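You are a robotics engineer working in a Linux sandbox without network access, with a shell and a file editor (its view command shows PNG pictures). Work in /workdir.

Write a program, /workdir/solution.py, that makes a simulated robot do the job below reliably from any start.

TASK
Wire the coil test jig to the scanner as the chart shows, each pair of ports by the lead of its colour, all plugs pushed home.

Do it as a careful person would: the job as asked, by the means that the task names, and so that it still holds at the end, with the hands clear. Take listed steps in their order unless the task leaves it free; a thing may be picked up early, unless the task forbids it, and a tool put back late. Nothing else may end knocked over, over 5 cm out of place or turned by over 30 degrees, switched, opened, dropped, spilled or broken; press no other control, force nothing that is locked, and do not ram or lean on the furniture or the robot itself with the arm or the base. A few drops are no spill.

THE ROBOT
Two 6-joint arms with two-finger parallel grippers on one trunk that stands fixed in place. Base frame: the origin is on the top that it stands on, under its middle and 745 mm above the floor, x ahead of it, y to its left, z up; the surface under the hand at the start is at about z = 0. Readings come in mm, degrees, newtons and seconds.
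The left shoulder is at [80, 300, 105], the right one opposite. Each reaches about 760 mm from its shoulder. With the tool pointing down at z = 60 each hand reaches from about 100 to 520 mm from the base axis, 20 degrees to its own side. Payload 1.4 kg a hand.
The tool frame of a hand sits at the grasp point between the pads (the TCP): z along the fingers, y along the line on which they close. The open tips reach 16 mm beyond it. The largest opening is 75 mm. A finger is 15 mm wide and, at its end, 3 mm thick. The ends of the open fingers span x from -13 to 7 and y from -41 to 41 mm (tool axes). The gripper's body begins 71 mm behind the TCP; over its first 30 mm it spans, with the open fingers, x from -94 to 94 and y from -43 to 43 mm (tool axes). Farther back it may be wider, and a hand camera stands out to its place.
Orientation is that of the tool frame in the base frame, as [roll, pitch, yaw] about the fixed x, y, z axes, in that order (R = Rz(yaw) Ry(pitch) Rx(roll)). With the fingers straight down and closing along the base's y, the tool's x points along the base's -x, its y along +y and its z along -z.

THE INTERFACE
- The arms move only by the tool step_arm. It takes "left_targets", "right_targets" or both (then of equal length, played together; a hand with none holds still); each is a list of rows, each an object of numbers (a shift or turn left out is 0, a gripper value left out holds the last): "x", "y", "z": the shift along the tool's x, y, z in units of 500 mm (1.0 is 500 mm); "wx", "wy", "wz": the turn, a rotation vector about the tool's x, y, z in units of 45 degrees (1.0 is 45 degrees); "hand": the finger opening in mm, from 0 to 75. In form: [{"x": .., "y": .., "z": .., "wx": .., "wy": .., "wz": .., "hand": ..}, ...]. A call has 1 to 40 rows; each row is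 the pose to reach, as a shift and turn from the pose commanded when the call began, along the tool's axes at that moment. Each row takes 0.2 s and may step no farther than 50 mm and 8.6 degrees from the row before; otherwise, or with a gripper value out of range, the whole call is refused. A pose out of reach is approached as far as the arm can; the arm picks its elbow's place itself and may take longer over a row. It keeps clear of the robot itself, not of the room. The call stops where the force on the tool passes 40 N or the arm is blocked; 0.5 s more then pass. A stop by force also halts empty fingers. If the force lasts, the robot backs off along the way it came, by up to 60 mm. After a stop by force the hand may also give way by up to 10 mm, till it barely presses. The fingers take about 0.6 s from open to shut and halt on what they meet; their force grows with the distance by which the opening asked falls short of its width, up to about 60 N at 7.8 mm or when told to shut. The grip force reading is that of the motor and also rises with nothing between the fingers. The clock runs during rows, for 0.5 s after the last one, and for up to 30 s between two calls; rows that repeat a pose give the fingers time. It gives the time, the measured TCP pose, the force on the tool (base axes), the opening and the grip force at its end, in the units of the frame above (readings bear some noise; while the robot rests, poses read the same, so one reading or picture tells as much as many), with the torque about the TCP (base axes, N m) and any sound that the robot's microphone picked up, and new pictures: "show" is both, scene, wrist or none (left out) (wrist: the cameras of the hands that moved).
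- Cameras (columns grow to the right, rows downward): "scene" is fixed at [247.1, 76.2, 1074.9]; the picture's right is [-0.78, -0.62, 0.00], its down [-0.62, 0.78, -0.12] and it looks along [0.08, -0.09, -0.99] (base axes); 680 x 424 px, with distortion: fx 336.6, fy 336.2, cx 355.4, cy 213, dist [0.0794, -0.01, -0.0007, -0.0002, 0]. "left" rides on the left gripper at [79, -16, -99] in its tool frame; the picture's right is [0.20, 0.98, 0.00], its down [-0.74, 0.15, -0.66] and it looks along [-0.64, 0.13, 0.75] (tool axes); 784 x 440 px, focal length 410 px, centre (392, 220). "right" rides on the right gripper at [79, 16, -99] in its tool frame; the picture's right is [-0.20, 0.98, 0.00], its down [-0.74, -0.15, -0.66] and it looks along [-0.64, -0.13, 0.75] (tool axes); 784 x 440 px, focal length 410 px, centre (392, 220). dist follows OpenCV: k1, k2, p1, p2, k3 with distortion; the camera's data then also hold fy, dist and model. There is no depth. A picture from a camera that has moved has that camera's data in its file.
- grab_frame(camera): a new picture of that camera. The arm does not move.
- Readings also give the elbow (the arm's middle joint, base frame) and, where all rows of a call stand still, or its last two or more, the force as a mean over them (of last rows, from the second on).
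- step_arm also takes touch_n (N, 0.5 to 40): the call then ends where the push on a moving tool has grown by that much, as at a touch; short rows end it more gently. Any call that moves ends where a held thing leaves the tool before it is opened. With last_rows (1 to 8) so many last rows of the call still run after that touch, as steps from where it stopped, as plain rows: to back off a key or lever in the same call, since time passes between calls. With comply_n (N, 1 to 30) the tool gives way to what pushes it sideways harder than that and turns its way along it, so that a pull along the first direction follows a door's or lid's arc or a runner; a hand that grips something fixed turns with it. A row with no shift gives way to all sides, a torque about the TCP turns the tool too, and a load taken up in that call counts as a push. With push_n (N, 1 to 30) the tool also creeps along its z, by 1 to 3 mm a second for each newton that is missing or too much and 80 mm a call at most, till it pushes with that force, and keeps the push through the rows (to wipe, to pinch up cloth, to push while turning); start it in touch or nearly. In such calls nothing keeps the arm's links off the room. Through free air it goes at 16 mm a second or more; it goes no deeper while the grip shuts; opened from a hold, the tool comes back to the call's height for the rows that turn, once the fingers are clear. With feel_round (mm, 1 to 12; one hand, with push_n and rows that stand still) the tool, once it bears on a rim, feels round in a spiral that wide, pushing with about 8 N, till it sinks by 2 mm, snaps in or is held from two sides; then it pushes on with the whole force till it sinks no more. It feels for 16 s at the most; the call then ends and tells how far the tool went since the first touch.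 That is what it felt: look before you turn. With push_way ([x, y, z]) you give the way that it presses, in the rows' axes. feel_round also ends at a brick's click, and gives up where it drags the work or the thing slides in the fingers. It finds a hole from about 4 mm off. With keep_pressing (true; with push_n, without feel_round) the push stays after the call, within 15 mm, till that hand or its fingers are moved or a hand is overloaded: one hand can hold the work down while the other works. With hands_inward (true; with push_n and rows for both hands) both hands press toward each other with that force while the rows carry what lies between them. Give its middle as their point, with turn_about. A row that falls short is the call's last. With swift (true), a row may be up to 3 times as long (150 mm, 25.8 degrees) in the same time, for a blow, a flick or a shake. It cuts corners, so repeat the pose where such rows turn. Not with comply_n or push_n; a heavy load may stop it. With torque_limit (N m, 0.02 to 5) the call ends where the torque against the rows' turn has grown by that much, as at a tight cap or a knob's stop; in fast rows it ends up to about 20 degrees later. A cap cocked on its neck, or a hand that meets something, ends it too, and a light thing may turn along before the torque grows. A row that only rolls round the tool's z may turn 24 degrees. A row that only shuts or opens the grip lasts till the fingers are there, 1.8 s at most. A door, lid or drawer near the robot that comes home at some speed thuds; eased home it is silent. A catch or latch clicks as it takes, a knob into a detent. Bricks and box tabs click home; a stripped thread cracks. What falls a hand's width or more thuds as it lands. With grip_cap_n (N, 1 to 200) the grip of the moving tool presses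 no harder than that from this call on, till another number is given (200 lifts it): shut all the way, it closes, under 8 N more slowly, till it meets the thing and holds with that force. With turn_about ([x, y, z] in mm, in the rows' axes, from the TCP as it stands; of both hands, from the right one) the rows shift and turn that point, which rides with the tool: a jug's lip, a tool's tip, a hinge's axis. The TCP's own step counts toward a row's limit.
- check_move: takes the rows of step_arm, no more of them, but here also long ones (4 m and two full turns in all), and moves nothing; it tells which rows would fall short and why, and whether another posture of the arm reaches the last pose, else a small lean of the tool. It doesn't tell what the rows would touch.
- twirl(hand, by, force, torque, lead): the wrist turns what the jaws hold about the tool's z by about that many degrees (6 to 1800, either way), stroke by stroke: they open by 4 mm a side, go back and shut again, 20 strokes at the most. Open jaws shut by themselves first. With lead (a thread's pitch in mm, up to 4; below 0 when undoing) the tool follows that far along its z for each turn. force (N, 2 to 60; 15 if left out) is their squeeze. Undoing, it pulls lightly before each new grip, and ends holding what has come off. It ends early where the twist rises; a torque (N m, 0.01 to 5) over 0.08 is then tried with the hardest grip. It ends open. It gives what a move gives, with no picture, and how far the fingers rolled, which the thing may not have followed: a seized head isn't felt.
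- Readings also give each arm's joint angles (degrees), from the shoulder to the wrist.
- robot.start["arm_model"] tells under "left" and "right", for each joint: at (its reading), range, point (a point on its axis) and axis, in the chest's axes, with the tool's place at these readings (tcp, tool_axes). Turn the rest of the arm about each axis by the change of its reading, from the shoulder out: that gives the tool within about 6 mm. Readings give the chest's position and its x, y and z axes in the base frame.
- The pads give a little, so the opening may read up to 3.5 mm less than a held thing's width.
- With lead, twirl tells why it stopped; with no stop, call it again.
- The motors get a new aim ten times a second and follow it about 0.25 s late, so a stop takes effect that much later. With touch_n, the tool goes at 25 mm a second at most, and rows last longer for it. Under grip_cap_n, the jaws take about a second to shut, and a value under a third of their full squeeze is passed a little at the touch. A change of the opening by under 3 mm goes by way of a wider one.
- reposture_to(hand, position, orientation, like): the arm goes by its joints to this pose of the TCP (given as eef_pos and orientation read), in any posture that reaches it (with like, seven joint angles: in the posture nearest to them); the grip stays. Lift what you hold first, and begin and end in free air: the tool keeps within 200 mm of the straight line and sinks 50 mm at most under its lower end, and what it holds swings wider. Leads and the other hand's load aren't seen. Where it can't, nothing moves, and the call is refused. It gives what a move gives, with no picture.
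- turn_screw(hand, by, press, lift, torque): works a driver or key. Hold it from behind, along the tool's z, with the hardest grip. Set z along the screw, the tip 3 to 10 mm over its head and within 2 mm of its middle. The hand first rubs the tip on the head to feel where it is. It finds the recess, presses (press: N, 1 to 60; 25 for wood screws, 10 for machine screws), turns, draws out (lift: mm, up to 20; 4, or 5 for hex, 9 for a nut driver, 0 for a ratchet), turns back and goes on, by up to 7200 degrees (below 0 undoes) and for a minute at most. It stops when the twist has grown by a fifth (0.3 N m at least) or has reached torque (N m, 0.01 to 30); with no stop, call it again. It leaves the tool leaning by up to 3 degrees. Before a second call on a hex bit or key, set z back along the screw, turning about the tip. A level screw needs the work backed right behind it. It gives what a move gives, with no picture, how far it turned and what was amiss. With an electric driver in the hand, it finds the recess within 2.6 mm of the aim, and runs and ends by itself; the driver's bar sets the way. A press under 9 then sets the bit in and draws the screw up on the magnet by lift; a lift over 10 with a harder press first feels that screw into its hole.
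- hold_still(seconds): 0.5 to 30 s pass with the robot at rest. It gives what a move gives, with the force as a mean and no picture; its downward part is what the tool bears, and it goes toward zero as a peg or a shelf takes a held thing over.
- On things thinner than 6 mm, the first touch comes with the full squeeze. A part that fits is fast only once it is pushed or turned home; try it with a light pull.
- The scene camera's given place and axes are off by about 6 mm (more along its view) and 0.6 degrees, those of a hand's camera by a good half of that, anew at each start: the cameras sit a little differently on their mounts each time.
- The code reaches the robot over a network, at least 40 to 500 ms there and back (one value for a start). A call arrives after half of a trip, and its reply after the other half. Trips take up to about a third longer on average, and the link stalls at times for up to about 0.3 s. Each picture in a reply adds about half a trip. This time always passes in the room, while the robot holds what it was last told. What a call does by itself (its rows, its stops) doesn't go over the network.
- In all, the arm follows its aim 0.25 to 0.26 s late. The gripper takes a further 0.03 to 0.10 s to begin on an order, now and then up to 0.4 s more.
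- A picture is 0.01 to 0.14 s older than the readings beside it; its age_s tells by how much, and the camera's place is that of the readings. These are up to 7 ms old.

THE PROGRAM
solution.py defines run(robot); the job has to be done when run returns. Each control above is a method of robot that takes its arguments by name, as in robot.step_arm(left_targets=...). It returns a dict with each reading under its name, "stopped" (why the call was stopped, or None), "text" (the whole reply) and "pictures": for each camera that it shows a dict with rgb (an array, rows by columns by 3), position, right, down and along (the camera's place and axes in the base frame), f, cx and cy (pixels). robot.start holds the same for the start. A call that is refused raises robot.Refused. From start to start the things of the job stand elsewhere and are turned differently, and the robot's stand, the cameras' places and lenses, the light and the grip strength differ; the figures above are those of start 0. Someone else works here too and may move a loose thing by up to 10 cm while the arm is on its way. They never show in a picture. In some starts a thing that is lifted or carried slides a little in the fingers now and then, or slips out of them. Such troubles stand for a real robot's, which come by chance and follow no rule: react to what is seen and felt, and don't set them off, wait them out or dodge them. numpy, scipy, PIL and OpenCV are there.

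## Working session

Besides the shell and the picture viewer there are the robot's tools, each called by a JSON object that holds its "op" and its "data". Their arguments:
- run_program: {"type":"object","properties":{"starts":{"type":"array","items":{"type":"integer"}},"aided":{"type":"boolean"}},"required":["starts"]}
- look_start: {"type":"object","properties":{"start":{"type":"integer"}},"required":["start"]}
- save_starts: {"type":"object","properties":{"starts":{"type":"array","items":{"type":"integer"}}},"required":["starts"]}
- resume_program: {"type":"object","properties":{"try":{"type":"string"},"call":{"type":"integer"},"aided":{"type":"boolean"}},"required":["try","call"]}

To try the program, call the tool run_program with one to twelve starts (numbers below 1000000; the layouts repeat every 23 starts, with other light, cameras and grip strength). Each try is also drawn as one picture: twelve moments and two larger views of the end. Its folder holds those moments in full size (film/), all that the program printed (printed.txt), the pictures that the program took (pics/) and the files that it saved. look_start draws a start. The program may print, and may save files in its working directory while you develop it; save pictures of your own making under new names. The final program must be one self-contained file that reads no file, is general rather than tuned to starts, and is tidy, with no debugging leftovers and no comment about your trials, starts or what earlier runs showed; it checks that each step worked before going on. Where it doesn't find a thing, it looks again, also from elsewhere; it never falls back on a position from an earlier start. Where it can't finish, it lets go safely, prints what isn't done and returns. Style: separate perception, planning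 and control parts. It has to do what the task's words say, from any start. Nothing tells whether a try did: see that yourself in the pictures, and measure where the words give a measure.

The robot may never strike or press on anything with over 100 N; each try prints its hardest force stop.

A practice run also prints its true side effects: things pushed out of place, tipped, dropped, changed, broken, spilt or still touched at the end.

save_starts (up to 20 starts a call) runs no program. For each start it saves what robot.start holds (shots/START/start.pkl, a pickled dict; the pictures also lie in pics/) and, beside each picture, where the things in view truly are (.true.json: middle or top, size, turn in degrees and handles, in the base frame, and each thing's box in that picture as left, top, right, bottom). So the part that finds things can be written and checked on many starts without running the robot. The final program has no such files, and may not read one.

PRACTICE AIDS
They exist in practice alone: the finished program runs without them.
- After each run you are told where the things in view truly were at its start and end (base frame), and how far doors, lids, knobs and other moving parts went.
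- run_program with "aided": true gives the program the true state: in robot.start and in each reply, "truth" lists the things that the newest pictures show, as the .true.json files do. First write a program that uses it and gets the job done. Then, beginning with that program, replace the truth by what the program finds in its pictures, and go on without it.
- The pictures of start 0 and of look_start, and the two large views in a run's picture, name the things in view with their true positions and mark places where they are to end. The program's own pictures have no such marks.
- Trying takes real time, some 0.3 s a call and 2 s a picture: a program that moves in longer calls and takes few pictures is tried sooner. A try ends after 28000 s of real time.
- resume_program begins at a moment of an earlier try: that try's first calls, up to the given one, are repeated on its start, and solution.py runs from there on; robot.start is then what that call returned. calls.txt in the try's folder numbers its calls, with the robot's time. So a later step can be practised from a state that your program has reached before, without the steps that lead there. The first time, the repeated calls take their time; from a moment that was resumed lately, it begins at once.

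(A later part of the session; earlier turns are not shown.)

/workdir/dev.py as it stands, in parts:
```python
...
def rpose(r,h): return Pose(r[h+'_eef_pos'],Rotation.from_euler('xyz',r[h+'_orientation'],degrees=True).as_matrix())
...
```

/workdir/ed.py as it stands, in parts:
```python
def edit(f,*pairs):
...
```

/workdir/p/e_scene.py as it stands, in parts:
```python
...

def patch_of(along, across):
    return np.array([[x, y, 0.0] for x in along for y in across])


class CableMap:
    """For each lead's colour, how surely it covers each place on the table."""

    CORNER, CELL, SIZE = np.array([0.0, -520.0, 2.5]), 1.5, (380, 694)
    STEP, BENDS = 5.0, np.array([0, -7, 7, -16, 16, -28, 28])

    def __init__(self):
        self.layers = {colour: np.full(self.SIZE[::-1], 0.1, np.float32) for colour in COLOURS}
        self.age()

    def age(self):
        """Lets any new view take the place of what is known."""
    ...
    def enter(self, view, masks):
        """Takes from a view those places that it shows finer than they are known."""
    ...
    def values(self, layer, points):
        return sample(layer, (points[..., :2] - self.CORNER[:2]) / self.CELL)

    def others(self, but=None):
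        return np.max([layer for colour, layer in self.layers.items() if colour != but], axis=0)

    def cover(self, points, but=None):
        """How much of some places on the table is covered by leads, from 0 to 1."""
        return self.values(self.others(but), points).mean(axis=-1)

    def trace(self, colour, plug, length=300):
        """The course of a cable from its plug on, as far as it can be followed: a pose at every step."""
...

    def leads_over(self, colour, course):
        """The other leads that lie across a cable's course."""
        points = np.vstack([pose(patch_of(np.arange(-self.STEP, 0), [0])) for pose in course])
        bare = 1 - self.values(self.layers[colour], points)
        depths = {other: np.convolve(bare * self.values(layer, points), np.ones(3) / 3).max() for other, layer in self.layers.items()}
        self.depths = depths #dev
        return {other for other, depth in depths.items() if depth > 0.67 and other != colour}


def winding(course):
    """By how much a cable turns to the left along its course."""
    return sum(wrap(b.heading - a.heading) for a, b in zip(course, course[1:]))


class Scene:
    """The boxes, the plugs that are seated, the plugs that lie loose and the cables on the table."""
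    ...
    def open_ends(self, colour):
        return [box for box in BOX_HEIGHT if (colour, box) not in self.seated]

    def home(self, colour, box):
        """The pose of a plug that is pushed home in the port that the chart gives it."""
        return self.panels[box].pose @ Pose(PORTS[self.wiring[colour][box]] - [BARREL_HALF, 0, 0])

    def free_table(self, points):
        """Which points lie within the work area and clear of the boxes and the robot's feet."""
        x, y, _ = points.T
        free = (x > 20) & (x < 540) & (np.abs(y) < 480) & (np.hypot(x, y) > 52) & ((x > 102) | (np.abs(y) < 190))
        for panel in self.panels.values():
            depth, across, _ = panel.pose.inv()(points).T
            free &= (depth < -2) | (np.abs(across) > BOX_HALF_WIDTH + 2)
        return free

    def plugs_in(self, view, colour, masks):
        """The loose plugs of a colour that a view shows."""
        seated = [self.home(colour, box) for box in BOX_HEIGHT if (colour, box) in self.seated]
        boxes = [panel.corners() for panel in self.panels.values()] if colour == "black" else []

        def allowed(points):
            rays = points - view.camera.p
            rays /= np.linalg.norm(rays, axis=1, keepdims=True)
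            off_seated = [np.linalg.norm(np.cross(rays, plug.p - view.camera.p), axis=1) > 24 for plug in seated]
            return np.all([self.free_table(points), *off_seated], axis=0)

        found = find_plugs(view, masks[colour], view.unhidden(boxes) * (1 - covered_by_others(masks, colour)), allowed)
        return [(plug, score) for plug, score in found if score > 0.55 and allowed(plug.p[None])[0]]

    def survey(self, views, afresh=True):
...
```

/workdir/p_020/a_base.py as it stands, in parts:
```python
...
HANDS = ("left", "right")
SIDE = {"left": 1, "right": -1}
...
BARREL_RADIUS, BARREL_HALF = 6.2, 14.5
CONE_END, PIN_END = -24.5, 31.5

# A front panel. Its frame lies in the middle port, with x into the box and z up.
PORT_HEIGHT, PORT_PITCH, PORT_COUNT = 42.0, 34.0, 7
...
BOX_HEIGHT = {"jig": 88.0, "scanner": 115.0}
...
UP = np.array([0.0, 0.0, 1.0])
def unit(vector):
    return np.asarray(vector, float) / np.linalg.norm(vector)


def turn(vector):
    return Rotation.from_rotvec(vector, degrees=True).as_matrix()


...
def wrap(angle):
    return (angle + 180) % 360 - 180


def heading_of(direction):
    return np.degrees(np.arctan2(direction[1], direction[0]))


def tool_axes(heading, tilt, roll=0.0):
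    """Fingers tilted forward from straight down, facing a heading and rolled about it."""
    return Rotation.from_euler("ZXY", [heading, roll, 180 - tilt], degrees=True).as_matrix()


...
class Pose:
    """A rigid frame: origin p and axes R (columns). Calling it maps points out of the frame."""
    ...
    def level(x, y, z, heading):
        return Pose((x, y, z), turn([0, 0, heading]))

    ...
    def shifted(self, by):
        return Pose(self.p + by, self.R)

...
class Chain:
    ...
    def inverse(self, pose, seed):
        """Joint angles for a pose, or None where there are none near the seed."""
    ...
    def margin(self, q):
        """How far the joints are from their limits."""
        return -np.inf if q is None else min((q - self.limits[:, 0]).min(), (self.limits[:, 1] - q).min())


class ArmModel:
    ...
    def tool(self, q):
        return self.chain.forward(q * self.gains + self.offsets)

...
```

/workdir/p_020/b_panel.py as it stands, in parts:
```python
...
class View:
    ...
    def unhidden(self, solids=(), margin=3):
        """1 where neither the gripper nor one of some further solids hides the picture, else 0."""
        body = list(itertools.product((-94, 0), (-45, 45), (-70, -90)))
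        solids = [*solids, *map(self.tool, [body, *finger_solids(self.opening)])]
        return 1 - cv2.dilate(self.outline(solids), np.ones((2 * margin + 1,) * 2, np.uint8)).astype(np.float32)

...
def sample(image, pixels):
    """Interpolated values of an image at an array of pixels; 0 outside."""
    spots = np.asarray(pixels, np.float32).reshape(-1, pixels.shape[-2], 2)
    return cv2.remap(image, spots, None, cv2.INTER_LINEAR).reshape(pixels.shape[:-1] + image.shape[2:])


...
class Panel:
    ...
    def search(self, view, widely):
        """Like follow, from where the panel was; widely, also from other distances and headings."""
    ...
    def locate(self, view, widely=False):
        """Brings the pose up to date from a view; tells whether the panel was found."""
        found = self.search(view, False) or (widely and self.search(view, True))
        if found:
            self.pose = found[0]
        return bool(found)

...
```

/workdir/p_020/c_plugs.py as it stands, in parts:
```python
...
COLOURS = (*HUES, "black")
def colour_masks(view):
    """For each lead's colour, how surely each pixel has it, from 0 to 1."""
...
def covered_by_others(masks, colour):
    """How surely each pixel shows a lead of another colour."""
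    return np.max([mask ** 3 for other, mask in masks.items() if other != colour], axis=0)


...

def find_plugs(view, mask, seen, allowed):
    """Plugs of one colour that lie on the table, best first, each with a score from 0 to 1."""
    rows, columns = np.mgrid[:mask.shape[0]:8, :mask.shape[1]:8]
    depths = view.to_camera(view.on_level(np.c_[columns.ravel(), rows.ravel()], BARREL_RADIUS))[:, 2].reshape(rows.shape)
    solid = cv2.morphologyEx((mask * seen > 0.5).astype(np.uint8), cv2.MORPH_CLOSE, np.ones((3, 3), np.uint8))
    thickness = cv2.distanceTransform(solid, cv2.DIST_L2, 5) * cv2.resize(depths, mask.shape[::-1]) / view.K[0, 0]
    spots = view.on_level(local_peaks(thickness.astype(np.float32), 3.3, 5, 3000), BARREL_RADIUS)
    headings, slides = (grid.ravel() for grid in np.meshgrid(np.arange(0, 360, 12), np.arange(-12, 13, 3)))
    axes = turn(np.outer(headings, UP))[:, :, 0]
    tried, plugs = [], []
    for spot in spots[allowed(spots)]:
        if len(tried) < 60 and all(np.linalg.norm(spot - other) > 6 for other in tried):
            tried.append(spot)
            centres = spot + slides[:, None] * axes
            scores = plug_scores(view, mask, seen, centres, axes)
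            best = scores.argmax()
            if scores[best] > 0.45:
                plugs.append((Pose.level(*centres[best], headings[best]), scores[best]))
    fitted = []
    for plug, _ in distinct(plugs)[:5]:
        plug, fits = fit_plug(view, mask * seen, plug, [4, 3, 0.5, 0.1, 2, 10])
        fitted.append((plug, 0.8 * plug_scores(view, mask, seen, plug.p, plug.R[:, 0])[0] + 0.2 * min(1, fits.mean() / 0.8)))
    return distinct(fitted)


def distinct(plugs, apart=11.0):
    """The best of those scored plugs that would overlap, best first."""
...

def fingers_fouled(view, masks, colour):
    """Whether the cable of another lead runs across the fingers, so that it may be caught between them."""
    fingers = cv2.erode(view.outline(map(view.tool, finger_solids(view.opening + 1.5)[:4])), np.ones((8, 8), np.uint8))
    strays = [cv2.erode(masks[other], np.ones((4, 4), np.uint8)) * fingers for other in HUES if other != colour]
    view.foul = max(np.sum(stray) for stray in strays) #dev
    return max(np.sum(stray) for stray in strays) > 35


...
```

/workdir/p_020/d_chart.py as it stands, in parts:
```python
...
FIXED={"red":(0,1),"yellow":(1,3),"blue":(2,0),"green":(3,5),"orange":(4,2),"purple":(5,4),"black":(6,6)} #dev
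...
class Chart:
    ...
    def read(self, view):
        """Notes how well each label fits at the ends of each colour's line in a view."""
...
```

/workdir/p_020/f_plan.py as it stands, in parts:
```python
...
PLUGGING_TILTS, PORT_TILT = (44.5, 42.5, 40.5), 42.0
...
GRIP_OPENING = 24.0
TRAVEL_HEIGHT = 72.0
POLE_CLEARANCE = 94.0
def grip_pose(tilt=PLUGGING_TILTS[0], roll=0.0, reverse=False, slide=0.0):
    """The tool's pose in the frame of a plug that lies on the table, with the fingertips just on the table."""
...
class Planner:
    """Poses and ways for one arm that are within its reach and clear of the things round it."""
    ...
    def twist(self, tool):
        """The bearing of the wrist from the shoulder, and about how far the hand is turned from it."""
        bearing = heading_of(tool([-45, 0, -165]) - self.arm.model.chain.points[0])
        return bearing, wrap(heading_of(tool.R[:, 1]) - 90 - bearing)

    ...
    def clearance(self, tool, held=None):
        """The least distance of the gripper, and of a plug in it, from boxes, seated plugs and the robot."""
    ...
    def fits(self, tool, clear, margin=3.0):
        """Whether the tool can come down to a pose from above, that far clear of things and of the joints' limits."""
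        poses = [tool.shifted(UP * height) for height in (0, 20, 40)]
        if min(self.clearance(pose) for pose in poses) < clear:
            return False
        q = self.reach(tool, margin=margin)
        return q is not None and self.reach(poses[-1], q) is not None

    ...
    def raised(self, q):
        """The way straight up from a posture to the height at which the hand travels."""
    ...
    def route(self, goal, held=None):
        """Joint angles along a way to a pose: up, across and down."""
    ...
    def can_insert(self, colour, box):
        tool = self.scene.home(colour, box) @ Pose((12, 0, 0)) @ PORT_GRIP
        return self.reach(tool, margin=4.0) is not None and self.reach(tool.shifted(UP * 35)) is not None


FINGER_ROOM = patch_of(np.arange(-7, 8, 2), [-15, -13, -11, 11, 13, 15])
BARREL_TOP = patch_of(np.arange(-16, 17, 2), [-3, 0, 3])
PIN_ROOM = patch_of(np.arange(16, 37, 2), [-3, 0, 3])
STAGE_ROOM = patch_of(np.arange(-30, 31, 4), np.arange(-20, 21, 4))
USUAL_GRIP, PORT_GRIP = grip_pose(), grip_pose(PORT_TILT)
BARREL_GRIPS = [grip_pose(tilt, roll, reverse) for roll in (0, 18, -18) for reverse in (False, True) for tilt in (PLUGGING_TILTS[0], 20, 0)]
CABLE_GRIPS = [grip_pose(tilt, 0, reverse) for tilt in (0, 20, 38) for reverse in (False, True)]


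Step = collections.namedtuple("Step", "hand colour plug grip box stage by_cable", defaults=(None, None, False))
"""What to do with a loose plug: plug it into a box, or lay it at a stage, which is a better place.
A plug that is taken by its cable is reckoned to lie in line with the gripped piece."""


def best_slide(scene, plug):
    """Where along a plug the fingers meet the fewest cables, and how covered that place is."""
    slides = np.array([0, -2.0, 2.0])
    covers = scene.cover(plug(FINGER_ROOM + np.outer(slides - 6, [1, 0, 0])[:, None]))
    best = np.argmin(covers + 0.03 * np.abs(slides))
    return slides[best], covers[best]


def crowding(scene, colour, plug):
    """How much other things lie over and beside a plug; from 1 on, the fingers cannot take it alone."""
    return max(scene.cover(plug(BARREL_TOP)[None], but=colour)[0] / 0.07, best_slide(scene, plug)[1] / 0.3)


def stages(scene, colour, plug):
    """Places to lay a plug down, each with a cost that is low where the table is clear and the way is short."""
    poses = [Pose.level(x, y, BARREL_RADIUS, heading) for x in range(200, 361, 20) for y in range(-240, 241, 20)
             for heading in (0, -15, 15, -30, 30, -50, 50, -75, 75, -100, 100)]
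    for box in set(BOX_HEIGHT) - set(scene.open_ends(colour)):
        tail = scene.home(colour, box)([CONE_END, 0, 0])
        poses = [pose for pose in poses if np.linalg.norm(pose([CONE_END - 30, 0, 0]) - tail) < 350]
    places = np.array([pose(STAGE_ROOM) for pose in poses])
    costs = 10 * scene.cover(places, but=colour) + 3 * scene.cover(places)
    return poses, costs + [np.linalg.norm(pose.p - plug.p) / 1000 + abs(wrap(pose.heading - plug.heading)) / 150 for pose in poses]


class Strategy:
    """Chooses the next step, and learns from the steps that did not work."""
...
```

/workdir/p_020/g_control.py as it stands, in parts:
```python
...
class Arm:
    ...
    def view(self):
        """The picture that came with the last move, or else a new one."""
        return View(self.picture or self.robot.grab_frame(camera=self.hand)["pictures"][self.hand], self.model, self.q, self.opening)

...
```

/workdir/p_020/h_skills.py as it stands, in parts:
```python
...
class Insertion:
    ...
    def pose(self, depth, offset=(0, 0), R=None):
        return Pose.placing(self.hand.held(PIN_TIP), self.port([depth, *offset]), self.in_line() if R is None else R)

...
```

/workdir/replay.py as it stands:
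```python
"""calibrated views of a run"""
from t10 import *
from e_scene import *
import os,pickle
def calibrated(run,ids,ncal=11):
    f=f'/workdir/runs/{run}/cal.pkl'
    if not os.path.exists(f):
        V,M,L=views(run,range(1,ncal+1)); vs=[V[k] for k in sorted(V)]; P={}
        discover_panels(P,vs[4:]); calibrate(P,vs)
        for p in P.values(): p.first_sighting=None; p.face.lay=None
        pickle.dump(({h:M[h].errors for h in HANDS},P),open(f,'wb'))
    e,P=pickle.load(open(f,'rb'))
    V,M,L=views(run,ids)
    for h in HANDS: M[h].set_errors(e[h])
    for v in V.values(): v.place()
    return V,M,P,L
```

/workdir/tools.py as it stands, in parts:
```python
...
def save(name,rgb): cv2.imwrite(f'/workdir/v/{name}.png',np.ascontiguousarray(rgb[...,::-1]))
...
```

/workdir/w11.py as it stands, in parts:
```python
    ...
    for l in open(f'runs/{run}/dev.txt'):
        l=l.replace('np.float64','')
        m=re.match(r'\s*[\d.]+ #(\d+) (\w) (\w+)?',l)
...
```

View /workdir/v/a.png

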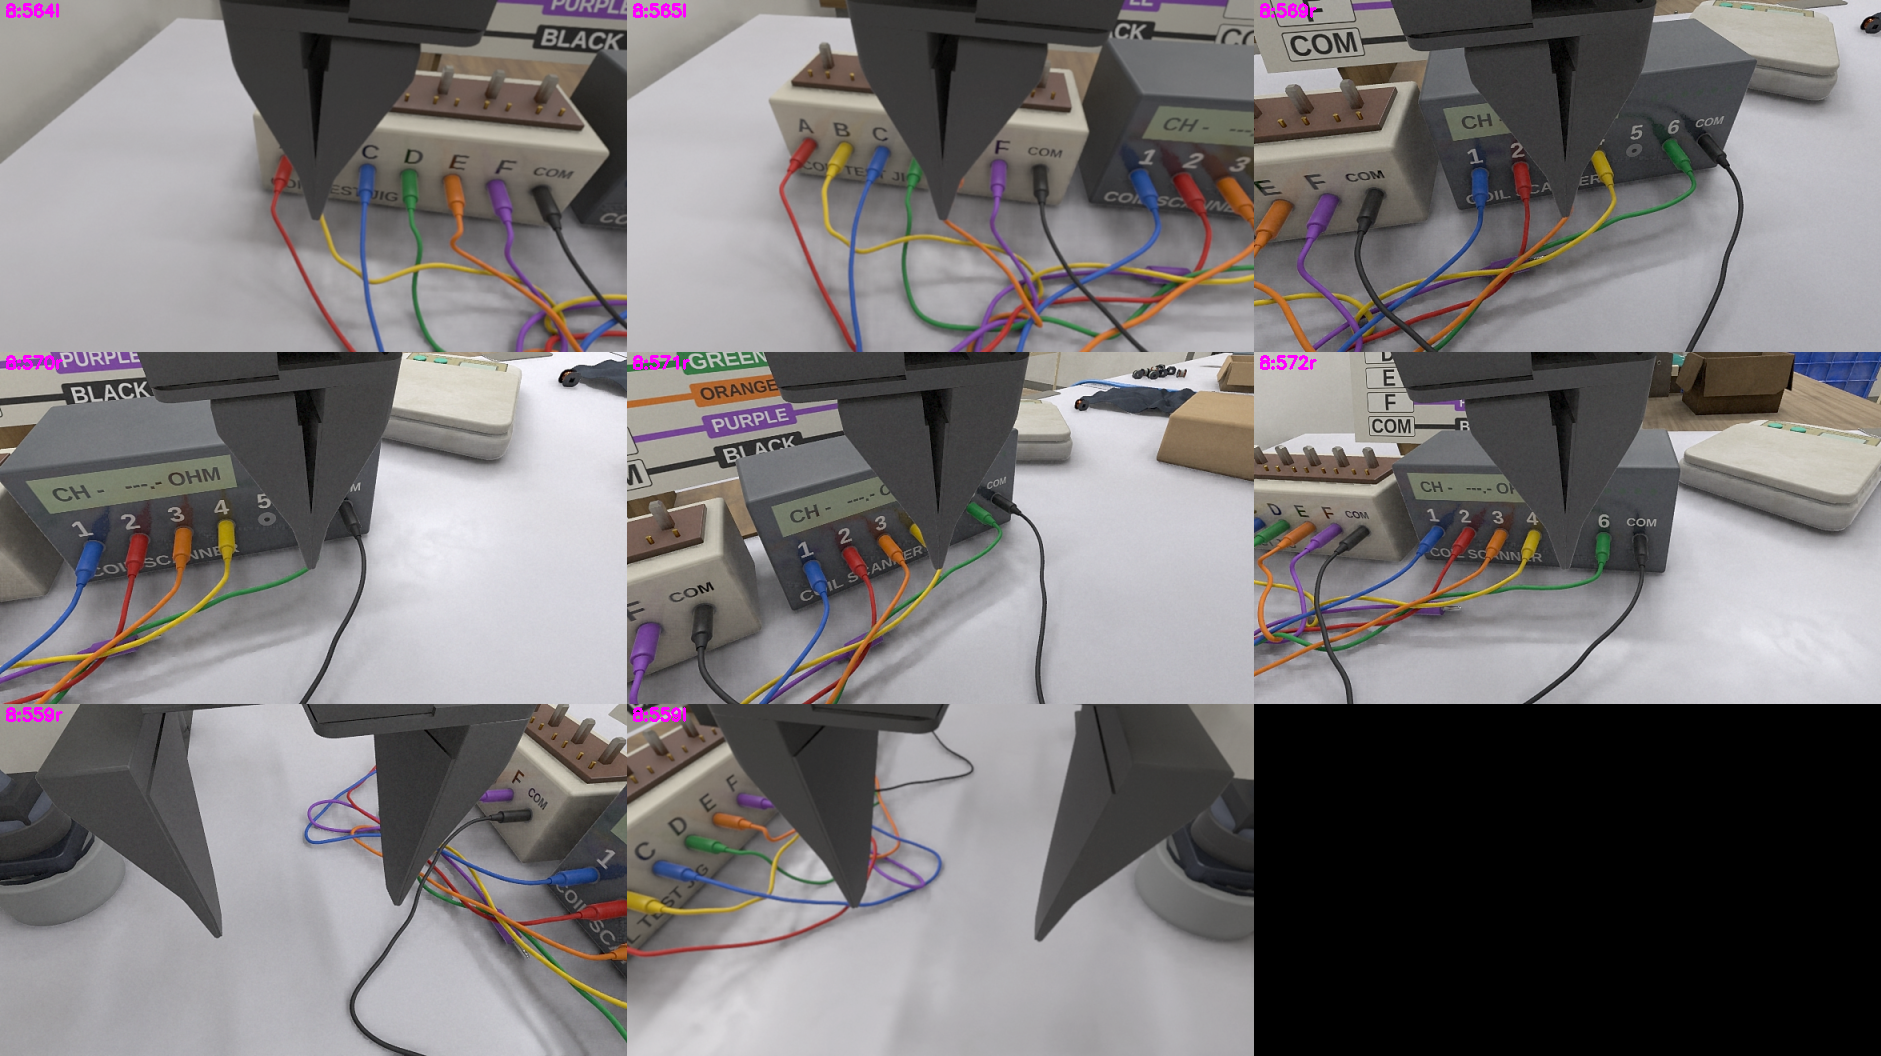

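```bash
cd /workdir; export OMP_NUM_THREADS=1; cat > e1.py <<'E'
from ed import *
edit('f_plan.py',
(("FINGER_ROOM = ",None),'''FINGER_ROOM = patch_of(np.arange(-7, 8, 2), [-15, -13, -11, 11, 13, 15])
BARREL_TOP = patch_of(np.arange(-16, 17, 2), [-3, 0, 3])
PIN_ROOM = patch_of(np.arange(16, 37, 2), [-3, 0, 3])
STAGE_ROOM = patch_of(np.arange(-30, 31, 4), np.arange(-20, 21, 4))
CABLE_LINE = patch_of(np.arange(-10, 11, 2), [0])
CABLE_ROOM = patch_of(np.arange(-10, 11, 2), [-14, -11, -8, -6, 6, 8, 11, 14])
USUAL_GRIP, PORT_GRIP = grip_pose(), grip_pose(PORT_TILT)
BARREL_GRIPS = [grip_pose(tilt, roll, reverse) for roll in (0, 18, -18) for reverse in (False, True) for tilt in (PLUGGING_TILTS[0], 20, 0)]
CABLE_GRIPS = [grip_pose(tilt, 0, reverse).shifted(UP * (BARREL_RADIUS - CABLE_RADIUS)) for tilt in (0, 20, 38) for reverse in (False, True)]


Step = collections.namedtuple("Step", "hand colour taken grip box stage pull", defaults=(None, None, None, None))
"""What to do with a loose plug: plug it into a box, lay it at a stage, which is a better place, or pull it
along by its cable. Taken is the pose of the plug or of the piece of cable, and grip the tool's pose on that."""


def best_slide(scene, plug):
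    """Where along a plug the fingers meet the fewest cables, and how covered that place is."""
    slides = np.array([0, -2.0, 2.0])
    covers = scene.cables.cover(plug(FINGER_ROOM + np.outer(slides - 6, [1, 0, 0])[:, None]))
    best = np.argmin(covers + 0.03 * np.abs(slides))
    return slides[best], covers[best]


def crowding(scene, colour, plug):
    """How much other things lie over and beside a plug; from 1 on, the fingers cannot take it alone."""
    return max(scene.cables.cover(plug(BARREL_TOP)[None], but=colour)[0] / 0.07, best_slide(scene, plug)[1] / 0.3)


def stages(scene, colour, plug):
    """Places to lay a plug down, each with a cost that is low where the table is clear and the way is short."""
    poses = [Pose.level(x, y, BARREL_RADIUS, heading) for x in range(200, 361, 20) for y in range(-240, 241, 20)
             for heading in (0, -15, 15, -30, 30, -50, 50, -75, 75, -100, 100)]
    poses = [pose for pose in poses if scene.tether(colour, pose([CONE_END - 30, 0, 0])) < CABLE_LENGTH - 130]
    places = np.array([pose(STAGE_ROOM) for pose in poses])
    costs = 10 * scene.cables.cover(places, but=colour) + 3 * scene.cables.cover(places)
    return poses, costs + [np.linalg.norm(pose.p - plug.p) / 1000 + abs(wrap(pose.heading - plug.heading)) / 150 for pose in poses]


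def pulls(scene, colour, plug, piece, length):
    """Shifts of a piece of cable, at a length behind its plug, that draw the plug out backward to a clear place; each with a cost."""
    options, places = [], []
    for swing, distance in itertools.product((0, -25, 25, -50, 50, -80, 80), (60, 90, 120, 150)):
        shift = turn(UP * (heading_of(piece.p - plug.p) + swing)) @ [distance, 0, 0]
        end = piece.p + shift
        behind = plug.p - end
        rest = Pose.level(*end + unit(behind) * min(length, np.linalg.norm(behind)), heading_of(behind))
        if scene.tether(colour, end) < max(CABLE_LENGTH - length - 50, scene.tether(colour, piece.p)):
            x, y, _ = rest.p
            astray = max(x - 370, 170 - x, abs(y) - 330, 0) / 30 + max(abs(rest.heading) - 100, 0) / 150
            options.append((shift, astray + max(70 - np.linalg.norm(rest.p - plug.p), 0) / 20 + abs(swing) / 120 + distance / 400))
            places.append(rest(STAGE_ROOM))
    covers = scene.cables.cover(np.array(places), but=colour) if places else []
    return [(shift, cost + 10 * cover) for (shift, cost), cover in zip(options, covers)]


class Strategy:
    """Chooses the next step, and learns from the steps that did not work."""

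    def __init__(self, planners, scene):
        self.planners, self.scene = planners, scene
        self.failed, self.last = [], None

    def failures_at(self, colour, plug):
        return [step for step, place in self.failed if step.colour == colour and np.linalg.norm(place - plug.p) < 30]

    def just_laid(self, colour, plug):
        step = self.last
        return bool(step and step.stage and step.colour == colour and np.linalg.norm(step.stage.p - plug.p) < 60)

    def ranked_plugs(self):
        """The loose plugs, best first. A lead that is begun is finished first. Of the others, those go first that
        lie on top, lest they drag the others along, and those near the boxes, lest the finished ones cover them."""
        loose = {colour: found for colour, found in self.scene.loose.items() if found}
        over = {colour: set().union(*(self.scene.cables.leads_over(colour, plug) for plug, _ in found)) for colour, found in loose.items()}
        self.over = over #dev

        def cost(colour, plug, score):
            begun = len(self.scene.open_ends(colour)) == 1 or bool(self.last and self.last.colour == colour)
            buried = sum(2.0 - 1.4 * (colour in over[other]) for other in over[colour] if other in loose)
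            setbacks = sum(step.colour == colour for step, _ in self.failed) / 3 + len(self.failures_at(colour, plug)) / 2
            return (buried * (not begun) + 0.5 * min(crowding(self.scene, colour, plug), 1.2) - plug.p[0] / 120 - 4 * min(score, 0.72)
                    - 4 * begun - 3 * self.just_laid(colour, plug) + setbacks)

        plugs = [(colour, plug, score) for colour, found in loose.items() for plug, score in found]
        return [item[:2] for item in sorted(plugs, key=lambda item: cost(*item))]

    def hands_for(self, plug):
        return sorted(HANDS, key=lambda hand: SIDE[hand] * (plug.heading - plug.p[1] / 4))

    def inserters(self, colour, plug):
        """Which hand is to put a plug into which box: pairs within reach that leave no twist in the lead, unless they keep failing."""
        right_box, left_box = sorted(BOX_HEIGHT, key=lambda box: self.scene.panels[box].pose.p[1])
        twisting = right_box if winding(self.scene.cables.trace(colour, plug)) + plug.heading > 0 else left_box
        pairs = [(hand, box) for hand in HANDS for box in self.scene.open_ends(colour) if self.planners[hand].can_insert(colour, box)]
        counts = [sum((step.hand, step.box, step.colour) == (hand, box, colour) for step, _ in self.failed) + 4 * (box == twisting)
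                  for hand, box in pairs]
        return [pair for pair, count in zip(pairs, counts) if count <= min(counts) + 1]

    def direct(self, colour, plug, inserters):
        """A step in which one arm picks a plug up and plugs it in, or None."""
        slide = best_slide(self.scene, plug)[0]
        for tilt, hand, (inserter, box) in itertools.product(PLUGGING_TILTS, self.hands_for(plug), inserters):
            grip = grip_pose(tilt, slide=slide)
            if hand == inserter and self.planners[hand].fits(plug @ grip, 4.0):
                return Step(hand, colour, plug, grip, box=box)
        return None

    def holds(self, colour, taken, grips):
        """Steps, as yet without an aim, for each of some grips with which a hand can take a thing."""
        return (Step(hand, colour, taken, grip) for grip in grips for hand in self.hands_for(taken) if self.planners[hand].fits(taken @ grip, 4.0))

    def move(self, colour, plug, inserters):
        """A step that lays a plug where it can be picked up for a port, or else for a further move; or None."""
        steps = list(itertools.islice(self.holds(colour, plug, BARREL_GRIPS), 3))
        poses, costs = stages(self.scene, colour, plug)
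        spare = lambda planner, tool: 115 - abs(planner.twist(tool)[1])
        for takers in [self.planners[hand] for hand in dict(inserters)], self.planners.values():
            for step in steps if takers else ():
                giver = self.planners[step.hand]
                giving = np.array([spare(giver, pose @ step.grip) for pose in poses])
                taking = np.array([max(spare(taker, pose @ USUAL_GRIP) for taker in takers) for pose in poses])
                order = np.argsort(costs + np.maximum(70 - taking, 0) / 25)
                for stage in [poses[k] for k in order if giving[k] > 0 and taking[k] > 10][:150]:
                    if giver.fits(stage @ step.grip, 15.0) and any(taker.fits(stage @ USUAL_GRIP, 15.0, 7.0) for taker in takers):
                        return step._replace(stage=stage)
        return None

    def by_barrel(self, colour, plug):
        inserters = self.inserters(colour, plug)
        return self.direct(colour, plug, inserters) or self.move(colour, plug, inserters)

    def by_cable(self, colour, plug):
        """A step that draws a plug out by a clear piece of its cable, or None."""
        cables, options = self.scene.cables, []
        tried = [step.taken.p for step in self.failures_at(colour, plug) if step.pull is not None]
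        for count, piece in list(enumerate(cables.trace(colour, plug, 240)))[3:-2:2]:
            length = count * cables.STEP - CONE_END
            flaws = (7 * cables.cover(piece(CABLE_ROOM)[None])[0] - 3 * cables.values(cables.layers[colour], piece(CABLE_LINE)).mean()
                     + length / 120 + sum(np.linalg.norm(piece.p - place) < 20 for place in tried))
            options += [(flaws + cost, piece, shift) for shift, cost in pulls(self.scene, colour, plug, piece, length)]
        holds = {}
        for _, piece, shift in sorted(options, key=lambda option: option[0])[:200]:
            if piece not in holds:
                holds[piece] = list(itertools.islice(self.holds(colour, piece, CABLE_GRIPS), 3))
            for step in holds[piece]:
                if all(self.planners[step.hand].fits((piece @ step.grip).shifted(shift * share + UP * PULL_HEIGHT), 8.0) for share in (1, 0.5)):
                    return step._replace(pull=shift)
        return None

    def plan(self, colour, plug):
        """The step for a loose plug, or None. One that is hemmed in is drawn out; failures count against their way."""
        lessons = sum(0.7 if step.pull is None else -0.7 for step in self.failures_at(colour, plug))
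        first, second = (self.by_cable, self.by_barrel) if crowding(self.scene, colour, plug) + lessons > 1 else (self.by_barrel, self.by_cable)
        return first(colour, plug) or second(colour, plug)
'''),
("TRAVEL_HEIGHT = 72.0","TRAVEL_HEIGHT, PULL_HEIGHT = 72.0, 14.0"))
edit('a_base.py',("CONE_END, PIN_END = -24.5, 31.5\n","CONE_END, PIN_END = -24.5, 31.5\nCABLE_RADIUS, CABLE_LENGTH = 2.0, 480.0\n"))
edit('e_scene.py',
("np.array([0.0, -520.0, 2.5])","np.array([0.0, -520.0, CABLE_RADIUS])"),
('''    def leads_over(self, colour, course):
        """The other leads that lie across a cable's course."""
        points = np.vstack([pose(patch_of(np.arange(-self.STEP, 0), [0])) for pose in course])
''','''    def leads_over(self, colour, plug):
        """The other leads that lie across a plug's half of its cable."""
        points = np.vstack([pose(patch_of(np.arange(-self.STEP, 0), [0])) for pose in self.trace(colour, plug, CABLE_LENGTH / 2 + 20)])
'''),
('''    def free_table''','''    def tether(self, colour, point):
        """How far a point is from the seated plug of a lead, if it has one."""
        tails = [self.home(colour, box)([CONE_END, 0, 0]) for box in BOX_HEIGHT if (colour, box) in self.seated]
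        return np.linalg.norm(point - tails[0]) if tails else 0.0

    def free_table'''),
("(x > 20) & (x < 540) &","(x > 20) & (x < 500) &"))
E
python e1.py; cat w8.py
```

```text
# plans for every plug of the survey layouts
from replay import *
from i_job import *
import time
np.set_printoptions(precision=0)
class R: 
    class Refused(Exception): pass
for s in map(int,sys.argv[1:]):
    V,M,P=survey(s)
    if len(P)<2: continue
    r=R(); r.start=load(s); A={h:Arm(r,h) for h in HANDS}
    sc=Scene(); sc.panels=P; sc.wiring={c:dict(jig=a,scanner=b) for c,(a,b) in FIXED.items()}
    PL={h:Planner(A[h],sc) for h in HANDS}; S=Strategy(PL,sc)
    for h in HANDS: A[h].model.set_errors(M[h].errors)
    sc.survey([v for v in V.values() if v.camera.R[2,2]<-.6]); out=[]; t=time.time()
    for c,p in S.ranked_plugs():
        st=S.plan(c,p); lk=st and PL[st.hand].look_pose(p.p,p.heading)
        out.append('%s(%d,%d,%d)'%(c[:3],*p.p[:2],p.heading)+('NONE' if not st else st.hand[0]+('C' if st.by_cable else '')+(st.box[0].upper() if st.box else '>(%d,%d,%d)'%(*st.stage.p[:2],st.stage.heading))+('' if lk else ' NOLOOK')))
    print(s,len(out),'%.0fs'%(time.time()-t),' '.join(out))
```

```bash
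cd /workdir; for r in 020_start3 020_start16; do grep -B9 "do not get round" runs/$r/dev.txt | sed -E 's/np.float64//g; s/array//g; s/ +/ /g; s/None //g; s/\[ /[/g' | cut -c1-100; done; grep -B3 -E "out of reach" runs/020_start16/dev.txt | grep -vE "loose|inspect" | sed -E 's/np.float64//g; s/array//g; s/ +/ /g; s/None //g; s/\[ /[/g' | cut -c1-120 | head -16
```

```text
 59.1 #15 r step left red [401.8 -56.4 5.6] 81.6 (([340., -40.]), 75) crowd 0.0018670041 [-2. 4.1 12
 67.3 #17 l track [-13.5 -1.3 0.7] share 0.8 miss [17.1 1.2 20.1]
 68.9 #18 l track [-0.1 -0.3 -0.2] share 0.7 miss [-0.6 0.5 14.7]
 71.3 #19 l track [6. -0.4 0. ] share 0.4 miss [-5.7 0.6 4.1]
 72.9 #20 l track [-3.6 -0.7 0.2] share 0.7 miss [3.5 -0.9 9.9]
 74.9 #21 l track [-3. -0.5 0.3] share 0.5 miss [5.2 0.9 4.1]
 76.5 #22 l track [2.7 -1.2 -0.2] share 0.6 miss [-1.2 1.6 8.8]
 78.3 #23 l track [1.4 -0.9 -0.3] share 0.6 miss [-2.6 5.4 4.6]
 79.9 #24 l track [-2.1 1. 0.6] share 0.7 miss [3. 0.2 5.7]
 81.7 #25 l TROUBLE the fingers do not get round the plug
--
 517.7 #262 l step left green [371.9 47.3 5.5] -103.5 (([340., -120.]), 0) crowd 0.018327165 [-3.3 0
 519.9 #263 l track [4.6 0.6 -2.8] share 0.8 miss [-7.5 -1.7 28.9]
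 521.5 #264 l track [1.5 0.3 -1.4] share 0.8 miss [-1.9 1.2 15.8]
 523.2 #265 l track [-1.5 -0.2 1.8] share 0.8 miss [2.1 0.9 11.5]
 525.4 #266 l track [-1.5 -0.3 1. ] share 0.8 miss [1.7 1.2 6.2]
 527.2 #267 l track [0.4 0. -0.3] share 0.8 miss [1.3 1.2 6.6]
 529.0 #268 l track [-0.8 0.1 0.4] share 0.8 miss [1.8 1.3 6.2]
 530.8 #269 l track [-0.3 0. 0.1] share 0.8 miss [2. 1.3 6.1]
 532.6 #270 l track [0.6 -0. -0.4] share 0.8 miss [1.4 1.3 6.6]
 534.5 #271 l TROUBLE the fingers do not get round the plug
--
 541.9 #273 l step left green [372.3 47.6 5.5] -103.6 (([340., -120.]), 0) crowd 0.08510025 [-3.3 0.
 544.4 #274 l track [5.6 0.3 -3.1] share 0.9 miss [-9.1 -0.1 27.8]
 546.0 #275 l track [0.3 -0. -0.3] share 0.8 miss [-1. 2.3 12.1]
 548.2 #276 l track [-1.9 -0.1 1.2] share 0.8 miss [0.9 1.3 6.7]
 550.0 #277 l track [0.7 -0.1 -0.3] share 0.7 miss [0.3 1.3 7.3]
 551.8 #278 l track [-0.6 -0.3 0.5] share 0.7 miss [1.1 1.4 6.6]
 553.6 #279 l track [0.5 -0. -0.2] share 0.7 miss [0.9 1.4 6.8]
 555.4 #280 l track [-0.7 0. 0.8] share 0.8 miss [1.6 1.5 6.3]
 557.2 #281 l track [-0. 0. 0.1] share 0.8 miss [1.6 1.5 6.3]
 559.0 #282 l TROUBLE the fingers do not get round the plug
 504.6 #264 r step right purple [391.2 114.8 5.9] 63.8 scanner crowd 0.071402304 [-13. 0. 9.4]
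 507.5 #265 r track [4.8 0.9 -1.2] share 0.8 miss [-6.4 -1.6 25.4]
 509.1 #266 r track [2. -0.8 -0.7] share 0.8 miss [-1.6 0.8 15.7]
 510.7 #267 r track [-0.1 0.3 0.4] share 0.9 miss [0.3 -0.2 11.2]
 512.9 #268 r track [3.8 0.1 0.1] share 0.4 miss [-3.7 0.7 2.8]
 514.5 #269 r track [9.3 -1.7 -1.6] share 0.6 miss [-9.5 2.6 8.6]
 516.6 #270 r track [16.8 -4. -2.8] share 0.6 miss [-17. 3.1 7.4]
 519.0 #271 r track [-1.6 1.8 1.6] share 0.4 miss [-0.7 -0.3 5.7]
 520.9 #272 r track [-1. 0.4 0.1] share 0.2 miss [0.2 0.2 6.2]
 522.6 #273 r TROUBLE the fingers do not get round the plug
 779.5 #420 l track [1.4 -0.3 0. ] share 0.8 miss [-1.3 -1.2 2.3]
 781.1 #421 l gripped 10.9
 783.0 #422 l held [-3.7 -0.2 0.2] [0. 1.3 0.6] share 0.6 w 10.9 foul 0
 783.0 #422 l TROUBLE a pose is out of reach
--
 804.0 #431 l track [0.1 -0.2 0.2] share 0.8 miss [-0.8 0.4 2.7]
 805.6 #432 l gripped 10.5
 807.5 #433 l held [-5.8 0.3 0.7] [0. 1.4 1.2] share 0.6 w 10.5 foul 0
 807.5 #433 l TROUBLE a pose is out of reach
--
 1006.9 #524 r gripped 0.0
 1010.2 #526 r TROUBLE the fingers did not close on the one thing alone
 1013.9 #527 l TROUBLE a pose is out of reach
 1015.9 #528 l TROUBLE a pose is out of reach
 1024.5 #531 r TROUBLE a pose is out of reach
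--
```

```bash
cd /workdir; export OMP_NUM_THREADS=1; grep -n -B6 -m1 "outer" runs/020_start12/dev.txt | cut -c1-140; cat > w19.py <<'E'
from replay import *
from i_job import *
import types,re
run='020_start12'; n=int(re.search(r'#(\d+) \w TROUBLE outer',open(f'runs/{run}/dev.txt').read())[1])
V,M,P,L=calibrated(run,[n]); r=[x[2] for x in L[:n+1] if 'left_eef_pos' in x[2]][-1]
sc=Scene(); sc.panels=P
for h in HANDS:
    m=M[h]; q=m.chain.inverse(rpose(r,h),np.array(r[h+'_joint angles'])[m.chain.used]); t=m.tool(q)
    pl=Planner(types.SimpleNamespace(hand=h,model=m,q=q),sc); print(h,q,t.p,heading_of(t.R[:,1])-90,pl.clearance(t),m.chain.margin(q),len(pl.raised(q)))
    s=SIDE[h]; g=Pose((280,s*300,150),tool_axes(-90*s,5))
    try: print(len(pl.route(g)))
    except Trouble as e: print(e)
E
python w19.py
```

```text
461- 1156.5 #541 r TROUBLE the plug is not under the fingers
462- 1164.4 #542 l loose 
463- 1166.3 #543 l loose 
464- 1169.2 #544 l loose bla(212,87,104;0.59)(264,-232,-165;0.51)
465-   lag 65 False
466- 1178.6 #547 r TROUBLE something holds the hand back
467: 1178.6 #547 r TROUBLE outer there is no clear way
left [-17.12 -10.54 105.92  86.85  86.06 -84.28] [260.95 388.88 160.07] -68.12500254726282 144.1681409447634 1.1478851123884652 0
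5
right [ 34.24  11.56  89.31  80.39  87.12 -54.33] [ 327.47 -156.98  134.99] 89.29152024403464 106.12223263641184 7.6066888180352095 0
6
```

```bash
cd /workdir; export OMP_NUM_THREADS=1; cat > e1.py <<'E'
from ed import *
edit('c_plugs.py',
("def find_plugs(view, mask, seen, allowed):\n    \"\"\"Plugs of one colour that lie on the table, best first, each with a score from 0 to 1.\"\"\"","def find_plugs(view, mask, seen, allowed, floor):\n    \"\"\"Plugs of one colour that lie on the table, best first, each with a score between a floor and 1.\"\"\""),
("thickness.astype(np.float32), 3.3, 5, 3000)","thickness.astype(np.float32), 6 * floor, 5, 3000)"),
("if scores[best] > 0.45:","if scores[best] > floor - 0.1:"),
("    return distinct(fitted)\n","    return [(plug, score) for plug, score in distinct(fitted) if score > floor and allowed(plug.p[None])[0]]\n"),
('''def fingers_fouled''','''def track_cable(view, mask, piece):
    """A piece of cable's pose, moved across to where a view shows the cable, or None."""
    offsets = np.arange(-12.0, 12.1)
    pixels = view.pixels(piece([[[along, across, 0] for along in range(-8, 9, 2)] for across in offsets]))
    fills = np.convolve(sample(mask * view.unhidden(), pixels).mean(axis=1), np.ones(3) / 3, "same")
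    best = np.argmax(fills - np.abs(offsets) / 40)
    return piece @ Pose((0, offsets[best], 0)) if fills[best] > 0.3 else None


def fingers_fouled'''))
edit('e_scene.py',
("def plugs_in(self, view, colour, masks):","def plugs_in(self, view, colour, masks, floor=CLEAR_SIGHT):"),
('''        found = find_plugs(view, masks[colour], view.unhidden(boxes) * (1 - covered_by_others(masks, colour)), allowed)
        return [(plug, score) for plug, score in found if score > 0.55 and allowed(plug.p[None])[0]]
''','''        return find_plugs(view, masks[colour], view.unhidden(boxes) * (1 - covered_by_others(masks, colour)), allowed, floor)
'''),
('def patch_of(','''CLEAR_SIGHT, GLIMPSE = 0.55, 0.25
"""The least scores of a plug that is plainly seen, and of one that may lie under cables."""


def patch_of('''))
E
python e1.py; cat > w20.py <<'E'
from evo import *
from i_job import *
import types
run='020_start8'; ids=list(range(556,573))
V,M,P,L=calibrated(run,ids); sc=Scene(); sc.panels=P; sc.wiring={c:dict(jig=a,scanner=b) for c,(a,b) in FIXED.items()}
sc.seated={(c,b) for c in COLOURS for b in BOX_HEIGHT}-{('purple','scanner')}
for k,v in V.items():
    if k[0]>563:
        for b in P: print(k,b,P[b].locate(v),end='; ')
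print()
for k,v in V.items():
    m=colour_masks(v); sc.cables.enter(v,m)
    f=sc.plugs_in(v,'purple',m,.25)
    if f: print(k,[(p.p[:2].round().tolist(),round(p.heading),round(float(s),2)) for p,s in f])
im=sc.cables.layers['purple'][...,None]*[200,0,255]+sc.cables.others('purple')[...,None]*90
p=Pose.level(364,-130,6,-80); co=sc.cables.trace('purple',p,480)
im=np.uint8(np.clip(im,0,255)).transpose(1,0,2)[::-1,::-1]; im=cv2.resize(im,None,fx=3,fy=3); px=lambda p:(int((694-(p[1]+520)/1.5)*3),int((380-p[0]/1.5)*3))
cv2.polylines(im,[np.array([px(q.p) for q in co])],False,(0,255,0),1); save('a',im[200:850,500:1700]); print(len(co))
E
python w20.py
```

```text
(564, 'left') jig True; (564, 'left') scanner False; (565, 'left') jig True; (565, 'left') scanner True; (566, 'left') jig True; (566, 'left') scanner True; (567, 'left') jig True; (567, 'left') scanner False; (569, 'right') jig False; (569, 'right') scanner True; (570, 'right') jig False; (570, 'right') scanner True; (571, 'right') jig False; (571, 'right') scanner True; (572, 'right') jig False; (572, 'right') scanner True; 
(556, 'right') [([253.0, 46.0], 125, 0.3), ([418.0, 66.0], -173, 0.28)]
(556, 'left') [([254.0, 35.0], 155, 0.52), ([329.0, -6.0], 160, 0.49), ([355.0, -24.0], -54, 0.45)]
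(558, 'right') [([373.0, -102.0], 104, 0.48)]
(558, 'left') [([377.0, -128.0], 80, 0.42), ([352.0, -10.0], 107, 0.35), ([324.0, 6.0], -56, 0.31)]
(559, 'right') [([262.0, 74.0], -168, 0.32), ([255.0, 44.0], 151, 0.32), ([370.0, -137.0], -101, 0.29), ([290.0, 78.0], 4, 0.29)]
(559, 'left') [([258.0, 39.0], 150, 0.3)]
(560, 'right') [([375.0, -124.0], -88, 0.47)]
(560, 'left') [([322.0, 10.0], -38, 0.38), ([362.0, -24.0], -50, 0.3), ([406.0, -16.0], 160, 0.26)]
(561, 'right') [([377.0, -124.0], -91, 0.4), ([252.0, 45.0], 134, 0.35), ([263.0, 67.0], -171, 0.34), ([373.0, -14.0], 27, 0.33), ([432.0, 27.0], 24, 0.3)]
(561, 'left') [([254.0, 51.0], 33, 0.35)]
(564, 'left') [([398.0, -12.0], 165, 0.3)]
(565, 'left') [([371.0, -116.0], 108, 0.39), ([328.0, 10.0], -42, 0.38)]
(566, 'left') [([361.0, -22.0], -45, 0.34), ([368.0, -132.0], -98, 0.33)]
(567, 'left') [([322.0, 17.0], -46, 0.31), ([423.0, 5.0], 173, 0.29), ([351.0, -14.0], 74, 0.26)]
(570, 'right') [([377.0, -115.0], 75, 0.28)]
(571, 'right') [([376.0, -127.0], -90, 0.39), ([380.0, -88.0], 93, 0.27)]
(572, 'right') [([429.0, 52.0], -160, 0.34), ([373.0, -125.0], -114, 0.29)]
93
```

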